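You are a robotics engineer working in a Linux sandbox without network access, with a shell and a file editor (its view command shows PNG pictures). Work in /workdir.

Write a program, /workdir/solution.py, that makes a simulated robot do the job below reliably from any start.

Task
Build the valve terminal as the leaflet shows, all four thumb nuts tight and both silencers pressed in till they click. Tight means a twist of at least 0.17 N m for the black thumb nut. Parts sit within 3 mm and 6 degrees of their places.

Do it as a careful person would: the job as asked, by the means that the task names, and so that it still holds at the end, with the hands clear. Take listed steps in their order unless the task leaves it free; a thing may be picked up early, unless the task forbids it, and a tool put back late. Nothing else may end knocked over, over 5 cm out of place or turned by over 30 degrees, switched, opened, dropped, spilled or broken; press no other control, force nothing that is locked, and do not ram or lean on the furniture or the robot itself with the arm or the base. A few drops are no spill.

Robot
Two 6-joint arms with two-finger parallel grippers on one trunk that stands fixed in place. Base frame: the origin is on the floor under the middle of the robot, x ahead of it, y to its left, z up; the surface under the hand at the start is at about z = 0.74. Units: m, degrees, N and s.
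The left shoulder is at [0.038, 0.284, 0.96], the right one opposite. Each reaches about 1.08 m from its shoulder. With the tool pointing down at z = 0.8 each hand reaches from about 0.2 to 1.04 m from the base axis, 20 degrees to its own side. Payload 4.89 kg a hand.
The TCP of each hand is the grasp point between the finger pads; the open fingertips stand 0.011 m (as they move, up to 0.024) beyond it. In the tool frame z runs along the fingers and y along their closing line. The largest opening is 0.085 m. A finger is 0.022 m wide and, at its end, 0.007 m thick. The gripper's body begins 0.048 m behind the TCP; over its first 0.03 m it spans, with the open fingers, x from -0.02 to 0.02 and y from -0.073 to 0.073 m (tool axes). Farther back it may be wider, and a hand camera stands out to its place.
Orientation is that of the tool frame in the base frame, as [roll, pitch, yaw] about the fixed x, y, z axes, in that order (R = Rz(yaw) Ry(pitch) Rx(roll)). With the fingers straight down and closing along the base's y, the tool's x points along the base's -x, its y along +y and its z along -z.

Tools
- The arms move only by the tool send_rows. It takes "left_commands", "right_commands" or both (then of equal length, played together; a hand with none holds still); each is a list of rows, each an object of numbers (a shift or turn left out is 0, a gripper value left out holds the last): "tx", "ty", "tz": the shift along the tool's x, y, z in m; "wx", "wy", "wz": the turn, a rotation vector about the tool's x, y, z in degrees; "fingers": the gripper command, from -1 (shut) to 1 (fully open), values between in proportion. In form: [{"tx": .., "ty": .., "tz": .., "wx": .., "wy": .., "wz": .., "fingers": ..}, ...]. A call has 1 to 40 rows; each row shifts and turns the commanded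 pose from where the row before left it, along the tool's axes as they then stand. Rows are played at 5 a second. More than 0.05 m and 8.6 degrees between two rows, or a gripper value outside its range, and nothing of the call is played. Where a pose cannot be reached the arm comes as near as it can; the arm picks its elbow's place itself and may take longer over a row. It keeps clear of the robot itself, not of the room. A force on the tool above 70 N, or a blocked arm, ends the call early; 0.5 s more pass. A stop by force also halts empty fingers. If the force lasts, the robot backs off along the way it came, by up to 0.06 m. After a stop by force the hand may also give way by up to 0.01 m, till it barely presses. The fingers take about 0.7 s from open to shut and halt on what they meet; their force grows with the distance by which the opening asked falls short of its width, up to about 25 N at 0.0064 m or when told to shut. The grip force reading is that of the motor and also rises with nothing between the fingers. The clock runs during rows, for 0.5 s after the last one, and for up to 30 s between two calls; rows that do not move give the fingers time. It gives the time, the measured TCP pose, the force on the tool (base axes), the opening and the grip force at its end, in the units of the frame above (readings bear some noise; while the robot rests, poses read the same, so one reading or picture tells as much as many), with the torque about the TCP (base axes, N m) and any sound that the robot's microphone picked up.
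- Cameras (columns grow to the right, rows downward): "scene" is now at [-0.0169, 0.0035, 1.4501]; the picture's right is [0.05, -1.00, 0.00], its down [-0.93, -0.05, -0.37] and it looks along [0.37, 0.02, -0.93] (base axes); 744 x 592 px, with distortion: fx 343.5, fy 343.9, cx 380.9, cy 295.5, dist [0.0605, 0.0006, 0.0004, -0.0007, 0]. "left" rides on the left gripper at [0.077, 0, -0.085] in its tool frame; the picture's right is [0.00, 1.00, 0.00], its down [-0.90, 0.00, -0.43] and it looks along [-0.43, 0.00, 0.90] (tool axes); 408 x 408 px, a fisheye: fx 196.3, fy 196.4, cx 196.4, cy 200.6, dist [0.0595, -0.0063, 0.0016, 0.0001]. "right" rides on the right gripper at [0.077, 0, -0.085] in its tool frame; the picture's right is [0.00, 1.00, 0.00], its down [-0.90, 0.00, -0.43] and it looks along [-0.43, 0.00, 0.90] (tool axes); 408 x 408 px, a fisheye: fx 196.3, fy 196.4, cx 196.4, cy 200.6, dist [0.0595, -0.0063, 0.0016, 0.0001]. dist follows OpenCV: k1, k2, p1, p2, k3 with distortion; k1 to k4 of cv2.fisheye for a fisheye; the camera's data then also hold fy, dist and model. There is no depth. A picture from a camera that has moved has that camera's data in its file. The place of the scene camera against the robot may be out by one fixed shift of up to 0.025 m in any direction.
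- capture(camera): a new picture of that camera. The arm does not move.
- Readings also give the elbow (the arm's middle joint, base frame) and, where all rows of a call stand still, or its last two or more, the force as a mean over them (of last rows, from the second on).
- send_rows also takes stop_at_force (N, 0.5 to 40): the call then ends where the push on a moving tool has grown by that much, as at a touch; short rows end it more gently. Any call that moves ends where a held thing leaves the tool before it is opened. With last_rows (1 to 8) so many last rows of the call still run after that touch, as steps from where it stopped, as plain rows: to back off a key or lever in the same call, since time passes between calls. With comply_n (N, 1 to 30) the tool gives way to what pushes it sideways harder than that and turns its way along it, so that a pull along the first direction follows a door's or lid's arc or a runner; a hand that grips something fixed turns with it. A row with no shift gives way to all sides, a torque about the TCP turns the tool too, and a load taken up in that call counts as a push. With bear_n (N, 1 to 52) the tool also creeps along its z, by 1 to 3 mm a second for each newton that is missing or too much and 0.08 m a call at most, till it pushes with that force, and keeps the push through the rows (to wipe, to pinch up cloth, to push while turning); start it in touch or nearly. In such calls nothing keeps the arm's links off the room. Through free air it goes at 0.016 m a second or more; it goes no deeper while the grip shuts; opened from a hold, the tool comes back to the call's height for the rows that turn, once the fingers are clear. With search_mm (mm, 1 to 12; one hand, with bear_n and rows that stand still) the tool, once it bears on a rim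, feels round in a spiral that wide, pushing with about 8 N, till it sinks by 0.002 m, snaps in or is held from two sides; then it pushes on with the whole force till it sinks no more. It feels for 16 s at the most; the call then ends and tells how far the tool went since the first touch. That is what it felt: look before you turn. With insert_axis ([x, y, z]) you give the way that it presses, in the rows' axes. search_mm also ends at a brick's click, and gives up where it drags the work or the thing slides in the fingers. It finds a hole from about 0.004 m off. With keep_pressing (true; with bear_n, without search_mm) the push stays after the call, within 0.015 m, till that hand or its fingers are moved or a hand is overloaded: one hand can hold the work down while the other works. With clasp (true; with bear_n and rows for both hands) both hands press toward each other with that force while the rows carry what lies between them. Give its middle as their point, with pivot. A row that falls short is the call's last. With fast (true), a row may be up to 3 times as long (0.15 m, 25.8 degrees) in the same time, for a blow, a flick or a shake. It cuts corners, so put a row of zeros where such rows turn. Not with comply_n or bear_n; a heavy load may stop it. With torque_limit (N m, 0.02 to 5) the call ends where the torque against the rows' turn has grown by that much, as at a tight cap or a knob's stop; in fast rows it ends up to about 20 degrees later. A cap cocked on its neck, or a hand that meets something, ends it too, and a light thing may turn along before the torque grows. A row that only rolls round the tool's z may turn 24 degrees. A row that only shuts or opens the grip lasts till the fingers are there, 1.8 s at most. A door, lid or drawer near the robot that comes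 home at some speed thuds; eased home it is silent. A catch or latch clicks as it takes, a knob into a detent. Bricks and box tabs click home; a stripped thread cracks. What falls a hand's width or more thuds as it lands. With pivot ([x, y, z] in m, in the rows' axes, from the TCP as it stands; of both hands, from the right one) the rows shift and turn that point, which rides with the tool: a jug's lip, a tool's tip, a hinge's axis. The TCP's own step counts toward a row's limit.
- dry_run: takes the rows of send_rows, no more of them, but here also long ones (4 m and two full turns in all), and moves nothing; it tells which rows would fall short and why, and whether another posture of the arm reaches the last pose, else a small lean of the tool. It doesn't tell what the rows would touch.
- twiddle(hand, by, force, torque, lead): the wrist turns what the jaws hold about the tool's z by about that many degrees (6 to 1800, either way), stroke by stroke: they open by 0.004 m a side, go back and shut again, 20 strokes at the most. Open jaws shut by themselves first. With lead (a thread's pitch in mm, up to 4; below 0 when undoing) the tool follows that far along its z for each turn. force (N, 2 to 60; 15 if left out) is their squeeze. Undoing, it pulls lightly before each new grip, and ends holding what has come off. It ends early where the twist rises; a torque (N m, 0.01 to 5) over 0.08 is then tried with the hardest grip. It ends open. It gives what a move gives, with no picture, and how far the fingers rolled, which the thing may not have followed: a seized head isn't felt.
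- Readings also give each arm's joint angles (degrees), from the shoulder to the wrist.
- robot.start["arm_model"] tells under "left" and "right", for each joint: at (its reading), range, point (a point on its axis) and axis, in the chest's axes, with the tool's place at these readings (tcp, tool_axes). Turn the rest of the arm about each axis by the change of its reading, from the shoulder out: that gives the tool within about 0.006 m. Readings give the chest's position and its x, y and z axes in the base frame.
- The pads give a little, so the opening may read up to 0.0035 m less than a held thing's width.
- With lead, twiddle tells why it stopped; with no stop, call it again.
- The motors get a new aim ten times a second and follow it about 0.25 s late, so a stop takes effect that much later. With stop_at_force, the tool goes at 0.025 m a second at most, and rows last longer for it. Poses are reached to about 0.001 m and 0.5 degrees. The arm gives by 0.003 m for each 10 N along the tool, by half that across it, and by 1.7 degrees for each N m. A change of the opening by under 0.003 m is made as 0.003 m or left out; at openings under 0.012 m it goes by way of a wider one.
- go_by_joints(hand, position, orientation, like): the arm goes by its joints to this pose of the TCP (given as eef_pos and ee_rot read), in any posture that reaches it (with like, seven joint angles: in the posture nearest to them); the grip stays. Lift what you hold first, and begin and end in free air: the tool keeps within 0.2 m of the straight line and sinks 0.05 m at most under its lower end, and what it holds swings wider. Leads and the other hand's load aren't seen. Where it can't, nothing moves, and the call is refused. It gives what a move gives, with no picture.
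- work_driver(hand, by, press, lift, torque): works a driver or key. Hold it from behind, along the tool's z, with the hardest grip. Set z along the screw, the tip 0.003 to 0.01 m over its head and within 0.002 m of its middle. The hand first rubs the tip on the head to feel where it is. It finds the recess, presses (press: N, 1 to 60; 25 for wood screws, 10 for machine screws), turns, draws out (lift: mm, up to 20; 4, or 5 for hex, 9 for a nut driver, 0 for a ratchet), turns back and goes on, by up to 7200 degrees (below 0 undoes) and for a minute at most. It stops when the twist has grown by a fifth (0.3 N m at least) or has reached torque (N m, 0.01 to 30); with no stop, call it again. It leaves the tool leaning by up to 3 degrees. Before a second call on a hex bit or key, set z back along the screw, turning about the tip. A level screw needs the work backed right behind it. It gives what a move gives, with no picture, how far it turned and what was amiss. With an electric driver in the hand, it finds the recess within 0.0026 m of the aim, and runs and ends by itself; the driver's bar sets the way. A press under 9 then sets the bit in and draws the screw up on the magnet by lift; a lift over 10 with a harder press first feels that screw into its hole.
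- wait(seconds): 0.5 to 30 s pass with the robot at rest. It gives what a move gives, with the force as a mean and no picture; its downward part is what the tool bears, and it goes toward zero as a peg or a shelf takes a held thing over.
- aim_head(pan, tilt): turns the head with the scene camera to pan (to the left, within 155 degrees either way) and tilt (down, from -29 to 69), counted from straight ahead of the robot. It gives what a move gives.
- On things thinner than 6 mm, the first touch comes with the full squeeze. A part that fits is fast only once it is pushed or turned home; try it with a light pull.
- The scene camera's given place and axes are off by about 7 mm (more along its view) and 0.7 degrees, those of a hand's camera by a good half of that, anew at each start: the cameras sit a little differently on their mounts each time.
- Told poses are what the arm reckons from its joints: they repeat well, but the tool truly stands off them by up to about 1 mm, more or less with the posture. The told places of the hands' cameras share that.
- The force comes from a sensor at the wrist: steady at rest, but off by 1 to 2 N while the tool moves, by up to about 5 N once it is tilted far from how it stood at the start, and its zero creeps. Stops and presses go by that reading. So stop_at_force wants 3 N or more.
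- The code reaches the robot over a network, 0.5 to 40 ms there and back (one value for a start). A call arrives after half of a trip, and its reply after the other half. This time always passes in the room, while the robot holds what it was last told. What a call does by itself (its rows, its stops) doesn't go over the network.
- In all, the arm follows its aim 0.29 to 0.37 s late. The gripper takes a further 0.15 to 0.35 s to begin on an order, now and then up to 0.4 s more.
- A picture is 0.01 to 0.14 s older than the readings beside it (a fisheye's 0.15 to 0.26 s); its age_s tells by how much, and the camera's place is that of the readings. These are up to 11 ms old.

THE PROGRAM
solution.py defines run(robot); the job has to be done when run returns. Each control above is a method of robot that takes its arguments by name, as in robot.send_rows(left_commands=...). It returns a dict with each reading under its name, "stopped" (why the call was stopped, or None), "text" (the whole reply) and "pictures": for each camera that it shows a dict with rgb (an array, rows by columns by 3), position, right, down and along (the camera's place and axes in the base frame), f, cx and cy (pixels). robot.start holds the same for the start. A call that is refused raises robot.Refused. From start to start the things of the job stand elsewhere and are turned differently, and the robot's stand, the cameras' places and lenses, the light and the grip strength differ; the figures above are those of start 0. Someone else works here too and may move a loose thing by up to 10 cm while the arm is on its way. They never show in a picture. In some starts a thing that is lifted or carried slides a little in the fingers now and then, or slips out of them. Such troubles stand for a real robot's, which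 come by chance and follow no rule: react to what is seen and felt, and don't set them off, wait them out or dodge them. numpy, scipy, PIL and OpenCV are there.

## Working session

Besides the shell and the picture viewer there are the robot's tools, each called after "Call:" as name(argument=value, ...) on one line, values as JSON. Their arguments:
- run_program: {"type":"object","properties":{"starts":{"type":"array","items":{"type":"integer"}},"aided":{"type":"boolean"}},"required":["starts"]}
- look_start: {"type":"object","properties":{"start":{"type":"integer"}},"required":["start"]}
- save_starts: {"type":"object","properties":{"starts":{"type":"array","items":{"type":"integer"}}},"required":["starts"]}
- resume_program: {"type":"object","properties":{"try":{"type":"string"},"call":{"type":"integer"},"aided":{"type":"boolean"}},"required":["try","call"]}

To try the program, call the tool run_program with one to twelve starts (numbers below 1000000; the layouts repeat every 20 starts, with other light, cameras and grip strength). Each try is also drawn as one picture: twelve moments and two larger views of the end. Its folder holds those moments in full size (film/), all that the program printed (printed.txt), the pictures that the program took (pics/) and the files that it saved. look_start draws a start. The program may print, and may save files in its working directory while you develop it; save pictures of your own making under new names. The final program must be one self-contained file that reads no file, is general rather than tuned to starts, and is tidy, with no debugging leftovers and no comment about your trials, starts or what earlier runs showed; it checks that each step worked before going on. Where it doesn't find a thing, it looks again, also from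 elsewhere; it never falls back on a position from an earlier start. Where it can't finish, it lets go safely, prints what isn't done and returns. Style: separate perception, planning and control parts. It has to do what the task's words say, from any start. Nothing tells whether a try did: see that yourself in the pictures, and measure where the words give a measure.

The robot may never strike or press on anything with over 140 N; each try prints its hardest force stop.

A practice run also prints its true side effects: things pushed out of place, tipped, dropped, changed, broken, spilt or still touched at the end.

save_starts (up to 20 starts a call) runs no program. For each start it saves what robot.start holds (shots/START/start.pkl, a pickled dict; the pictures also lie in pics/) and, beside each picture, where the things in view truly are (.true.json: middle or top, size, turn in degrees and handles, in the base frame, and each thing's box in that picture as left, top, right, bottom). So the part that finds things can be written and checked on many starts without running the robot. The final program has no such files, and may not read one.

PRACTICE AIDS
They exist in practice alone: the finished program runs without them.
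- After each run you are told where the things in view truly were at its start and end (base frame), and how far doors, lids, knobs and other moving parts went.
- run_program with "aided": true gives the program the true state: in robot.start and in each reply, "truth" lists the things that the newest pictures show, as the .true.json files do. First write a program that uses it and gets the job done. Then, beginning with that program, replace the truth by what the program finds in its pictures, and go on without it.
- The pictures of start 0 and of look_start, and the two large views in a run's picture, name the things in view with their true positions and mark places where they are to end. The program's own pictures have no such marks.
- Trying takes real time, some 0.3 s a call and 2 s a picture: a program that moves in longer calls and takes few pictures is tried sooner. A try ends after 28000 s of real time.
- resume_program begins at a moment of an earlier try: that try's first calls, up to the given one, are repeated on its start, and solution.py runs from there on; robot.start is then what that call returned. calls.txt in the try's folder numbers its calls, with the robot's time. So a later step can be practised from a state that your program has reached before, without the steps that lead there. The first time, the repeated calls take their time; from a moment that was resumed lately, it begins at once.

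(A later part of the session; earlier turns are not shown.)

Call:
run_program(starts=[5,0,6,18], aided=true)

```text
start 5: the program ran to its end; ended at 1751 s after 1341 calls; force stops 1, the hardest at 72 N; side effects: vt nut1 is still touched; picture: runs/016_start5/film.png
truly, at the start (base frame, m): valve manifold middle [0.433, -0.02, 0.806], turned -90.0 degrees; blue valve middle [0.532, 0.296, 0.774], turned -2.0 degrees; solenoid coil middle [0.251, 0.268, 0.767], turned 50.0 degrees; green valve middle [0.402, 0.236, 0.774], turned -25.0 degrees; solenoid coil middle [0.286, 0.111, 0.767], turned -18.0 degrees; orange valve middle [0.308, 0.358, 0.774], turned -99.0 degrees; solenoid coil middle [0.391, 0.394, 0.763], turned -172.0 degrees; red blanking plate middle [0.264, -0.238, 0.76], turned -136.0 degrees; black thumb nut middle [0.277, -0.367, 0.759], turned -152.0 degrees; black thumb nut middle [0.49, -0.218, 0.759], turned -17.0 degrees; black thumb nut middle [0.556, -0.362, 0.75], turned 121.0 degrees; black thumb nut middle [0.328, -0.15, 0.759], turned 0.0 degrees; white silencer middle [0.279, -0.104, 0.779], turned -164.0 degrees; white silencer middle [0.524, -0.309, 0.779], turned 52.0 degrees; valve terminal leaflet middle [0.686, -0.097, 0.873], turned -92.0 degrees; valve terminal board middle [0.383, -0.02, 0.755], turned -90.0 degrees
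truly, at the end (base frame, m): valve manifold middle [0.433, -0.02, 0.806], turned -90.0 degrees; blue valve middle [0.433, 0.084, 0.812], turned -90.0 degrees; solenoid coil middle [0.465, -0.02, 0.835], turned -90.0 degrees; green valve middle [0.434, 0.033, 0.812], turned -90.0 degrees; solenoid coil middle [0.464, 0.085, 0.835], turned -88.0 degrees; orange valve middle [0.434, -0.019, 0.812], turned -90.0 degrees; solenoid coil middle [0.465, 0.033, 0.835], turned -90.0 degrees; red blanking plate middle [0.434, -0.072, 0.798], turned -90.0 degrees; black thumb nut middle [0.277, -0.367, 0.759], turned -151.0 degrees; black thumb nut middle [0.379, -0.361, 1.405], turned -16.0 degrees; black thumb nut middle [0.556, -0.362, 0.747], turned 124.0 degrees; black thumb nut middle [0.457, -0.072, 0.813], turned 4.0 degrees; white silencer middle [0.279, -0.104, 0.779], turned -164.0 degrees; white silencer middle [0.524, -0.309, 0.779], turned 52.0 degrees
blue valve: the blue valve slipped out of the fingers
coil on the blue valve: the coil does not sit at its place
coil on the green valve: the coil slipped out of the fingers
coil on the green valve: the camera cannot get to where it should look from
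coil on the green valve: the coil does not sit at its place
thumb nut on the red plate: the fingers did not get round the thumb nut
thumb nut on the blue valve: something stands over the slot
thumb nut on the blue valve: the arm did not get where it was sent
thumb nut on the blue valve: there is no way to carry the part
thumb nut on the blue valve: there is no way to carry the part
thumb nut on the blue valve: there is no way to carry the part
thumb nut on the blue valve: there is no way to carry the part
thumb nut on the blue valve: there is no way to carry the part
thumb nut on the blue valve: there is no way to carry the part
thumb nut on the blue valve: there is no way to carry the part
thumb nut on the blue valve: there is no way to carry the part
thumb nut on the blue valve: there is no way to carry the part
thumb nut on the blue valve: there is no way to carry the part
thumb nut on the blue valve: there is no way to carry the part
thumb nut on the blue valve: there is no way to carry the part
Stopping: the thumb nut on the blue valve could not be fitted
there is no way to carry the part
Not done: thumb nut on the blue valve, thumb nut on the green valve, thumb nut on the orange valve, silencer 1, silencer 2

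start 0: the program ran to its end; ended at 286 s after 225 calls; force stops 0; side effects: vt blue is still touched; picture: runs/016_start0/film.png
truly, at the start (base frame, m): valve manifold middle [0.374, 0.023, 0.806], turned -37.0 degrees; blue valve middle [0.351, 0.46, 0.753], turned 27.0 degrees; solenoid coil middle [0.294, 0.363, 0.767], turned -72.0 degrees; green valve middle [0.424, 0.233, 0.774], turned -21.0 degrees; solenoid coil middle [0.351, 0.307, 0.767], turned -71.0 degrees; orange valve middle [0.518, 0.449, 0.77], turned -41.0 degrees; solenoid coil middle [0.339, 0.258, 0.767], turned 92.0 degrees; red blanking plate middle [0.391, -0.342, 0.76], turned -95.0 degrees; black thumb nut middle [0.284, -0.185, 0.759], turned -81.0 degrees; black thumb nut middle [0.237, -0.151, 0.759], turned -178.0 degrees; black thumb nut middle [0.244, -0.265, 0.759], turned 146.0 degrees; black thumb nut middle [0.482, -0.229, 0.759], turned -90.0 degrees; white silencer middle [0.552, -0.222, 0.767], turned 72.0 degrees; white silencer middle [0.288, -0.343, 0.779], turned -33.0 degrees; valve terminal leaflet middle [0.738, -0.016, 0.873], turned -90.0 degrees; valve terminal board middle [0.383, 0.03, 0.755], turned -90.0 degrees
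truly, at the end (base frame, m): valve manifold middle [0.374, 0.023, 0.806], turned -37.0 degrees; blue valve middle [0.372, 0.36, 1.394], turned 0.0 degrees; solenoid coil middle [0.294, 0.363, 0.767], turned -72.0 degrees; green valve middle [0.424, 0.233, 0.774], turned -21.0 degrees; solenoid coil middle [0.351, 0.307, 0.767], turned -71.0 degrees; orange valve middle [0.518, 0.449, 0.77], turned -41.0 degrees; solenoid coil middle [0.339, 0.258, 0.767], turned 92.0 degrees; red blanking plate middle [0.391, -0.342, 0.76], turned -95.0 degrees; black thumb nut middle [0.284, -0.185, 0.759], turned -81.0 degrees; black thumb nut middle [0.237, -0.151, 0.759], turned -178.0 degrees; black thumb nut middle [0.244, -0.265, 0.759], turned 146.0 degrees; black thumb nut middle [0.482, -0.229, 0.759], turned -90.0 degrees; white silencer middle [0.552, -0.222, 0.767], turned 72.0 degrees; white silencer middle [0.288, -0.343, 0.779], turned -33.0 degrees
blue valve: the fingers did not get round the blue valve
blue valve: the blue valve is no longer where it was seen
blue valve: row 6 steps farther than a row can; nothing moved
blue valve: row 5 steps farther than a row can; nothing moved
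blue valve: row 1 steps farther than a row can; nothing moved
blue valve: row 1 steps farther than a row can; nothing moved
blue valve: row 1 steps farther than a row can; nothing moved
blue valve: row 1 steps farther than a row can; nothing moved
blue valve: row 1 steps farther than a row can; nothing moved
blue valve: row 1 steps farther than a row can; nothing moved
blue valve: row 1 steps farther than a row can; nothing moved
blue valve: row 1 steps farther than a row can; nothing moved
blue valve: row 1 steps farther than a row can; nothing moved
blue valve: row 1 steps farther than a row can; nothing moved
Stopping: the blue valve could not be fitted
row 1 steps farther than a row can; nothing moved
Not done: blue valve, green valve, orange valve, red plate, coil on the blue valve, coil on the green valve, coil on the orange valve, thumb nut on the red plate, thumb nut on the blue valve, thumb nut on the green valve, thumb nut on the orange valve, silencer 1, silencer 2

start 6: the program ran to its end; ended at 292 s after 219 calls; force stops 0; side effects: vt blue is still touched; picture: runs/016_start6/film.png
truly, at the start (base frame, m): valve manifold middle [0.482, 0.031, 0.806], turned -89.0 degrees; blue valve middle [0.632, 0.339, 0.753], turned -158.0 degrees; solenoid coil middle [0.287, 0.301, 0.767], turned 23.0 degrees; green valve middle [0.435, 0.237, 0.774], turned 77.0 degrees; solenoid coil middle [0.364, 0.451, 0.76], turned -33.0 degrees; orange valve middle [0.462, 0.299, 0.774], turned -91.0 degrees; solenoid coil middle [0.295, 0.187, 0.767], turned 153.0 degrees; red blanking plate middle [0.335, 0.027, 0.76], turned 18.0 degrees; black thumb nut middle [0.324, -0.346, 0.759], turned 118.0 degrees; black thumb nut middle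 [0.558, -0.227, 0.759], turned 123.0 degrees; black thumb nut middle [0.493, -0.316, 0.759], turned -175.0 degrees; black thumb nut middle [0.603, -0.1, 0.752], turned -63.0 degrees; white silencer middle [0.329, -0.09, 0.779], turned 27.0 degrees; white silencer middle [0.413, -0.407, 0.749], turned -4.0 degrees; valve terminal leaflet middle [0.772, 0.012, 0.873], turned -86.0 degrees; valve terminal board middle [0.432, 0.031, 0.755], turned -89.0 degrees
truly, at the end (base frame, m): valve manifold middle [0.482, 0.031, 0.806], turned -89.0 degrees; blue valve middle [0.382, 0.359, 1.407], turned 90.0 degrees; solenoid coil middle [0.287, 0.301, 0.767], turned 23.0 degrees; green valve middle [0.435, 0.237, 0.774], turned 77.0 degrees; solenoid coil middle [0.364, 0.451, 0.76], turned -33.0 degrees; orange valve middle [0.462, 0.299, 0.774], turned -91.0 degrees; solenoid coil middle [0.295, 0.187, 0.767], turned 153.0 degrees; red blanking plate middle [0.335, 0.027, 0.76], turned 18.0 degrees; black thumb nut middle [0.324, -0.346, 0.759], turned 118.0 degrees; black thumb nut middle [0.558, -0.227, 0.759], turned 123.0 degrees; black thumb nut middle [0.493, -0.316, 0.759], turned -175.0 degrees; black thumb nut middle [0.603, -0.1, 0.752], turned -63.0 degrees; white silencer middle [0.329, -0.09, 0.779], turned 27.0 degrees; white silencer middle [0.413, -0.407, 0.749], turned -4.0 degrees
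blue valve: row 4 steps farther than a row can; nothing moved
blue valve: row 1 steps farther than a row can; nothing moved
blue valve: row 1 steps farther than a row can; nothing moved
blue valve: row 1 steps farther than a row can; nothing moved
blue valve: row 1 steps farther than a row can; nothing moved
blue valve: row 1 steps farther than a row can; nothing moved
blue valve: row 1 steps farther than a row can; nothing moved
blue valve: row 1 steps farther than a row can; nothing moved
blue valve: row 1 steps farther than a row can; nothing moved
blue valve: row 1 steps farther than a row can; nothing moved
blue valve: row 1 steps farther than a row can; nothing moved
blue valve: row 1 steps farther than a row can; nothing moved
blue valve: row 1 steps farther than a row can; nothing moved
Stopping: the blue valve could not be fitted
row 1 steps farther than a row can; nothing moved
Not done: blue valve, green valve, orange valve, red plate, coil on the blue valve, coil on the green valve, coil on the orange valve, thumb nut on the red plate, thumb nut on the blue valve, thumb nut on the green valve, thumb nut on the orange valve, silencer 1, silencer 2

start 18: the program ran to its end; ended at 1456 s after 1039 calls; force stops 0; side effects: none; picture: runs/016_start18/film.png
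truly, at the start (base frame, m): valve manifold middle [0.445, -0.017, 0.806], turned 105.0 degrees; blue valve middle [0.503, 0.255, 0.774], turned -85.0 degrees; solenoid coil middle [0.3, 0.113, 0.767], turned -116.0 degrees; green valve middle [0.545, 0.183, 0.774], turned 113.0 degrees; solenoid coil middle [0.313, 0.273, 0.767], turned -178.0 degrees; orange valve middle [0.367, 0.402, 0.77], turned -9.0 degrees; solenoid coil middle [0.389, 0.201, 0.767], turned 87.0 degrees; red blanking plate middle [0.534, -0.417, 0.76], turned 1.0 degrees; black thumb nut middle [0.603, -0.098, 0.752], turned -122.0 degrees; black thumb nut middle [0.477, -0.356, 0.759], turned 63.0 degrees; black thumb nut middle [0.576, -0.41, 0.759], turned -9.0 degrees; black thumb nut middle [0.496, -0.302, 0.759], turned -7.0 degrees; white silencer middle [0.625, -0.019, 0.749], turned -95.0 degrees; white silencer middle [0.36, -0.404, 0.779], turned 101.0 degrees; valve terminal leaflet middle [0.752, 0.007, 0.873], turned -93.0 degrees; valve terminal board middle [0.433, -0.02, 0.755], turned -90.0 degrees
truly, at the end (base frame, m): valve manifold middle [0.445, -0.017, 0.806], turned 105.0 degrees; blue valve middle [0.471, -0.117, 0.812], turned 104.0 degrees; solenoid coil middle [0.341, -0.201, 0.767], turned 90.0 degrees; green valve middle [0.459, -0.068, 0.812], turned 105.0 degrees; solenoid coil middle [0.313, 0.273, 0.767], turned -178.0 degrees; orange valve middle [0.445, -0.017, 0.812], turned 105.0 degrees; solenoid coil middle [0.389, 0.201, 0.767], turned 87.0 degrees; red blanking plate middle [0.432, 0.034, 0.798], turned 105.0 degrees; black thumb nut middle [0.603, -0.1, 0.752], turned -122.0 degrees; black thumb nut middle [0.477, -0.356, 0.759], turned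 63.0 degrees; black thumb nut middle [0.576, -0.41, 0.759], turned -10.0 degrees; black thumb nut middle [0.496, -0.302, 0.759], turned -7.0 degrees; white silencer middle [0.625, -0.019, 0.749], turned -95.0 degrees; white silencer middle [0.36, -0.404, 0.779], turned 101.0 degrees
red plate: the fingers did not get round the red plate
red plate: the fingers did not get round the red plate
red plate: the manifold was not where it had been
coil on the blue valve: the coil does not sit at its place
coil on the blue valve: the coil does not sit at its place
coil on the blue valve: the coil does not sit at its place
coil on the blue valve: the coil does not sit at its place
coil on the blue valve: something stands over the slot
coil on the blue valve: something stands over the slot
coil on the blue valve: the coil is no longer where it was seen
coil on the blue valve: something stands over the slot
coil on the blue valve: the arm did not get where it was sent
coil on the blue valve: something stands over the slot
coil on the blue valve: something stands over the slot
coil on the blue valve: the coil slipped out of the fingers
Stopping: the coil on the blue valve could not be fitted
Not done: coil on the blue valve, coil on the green valve, coil on the orange valve, thumb nut on the red plate, thumb nut on the blue valve, thumb nut on the green valve, thumb nut on the orange valve, silencer 1, silencer 2
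```

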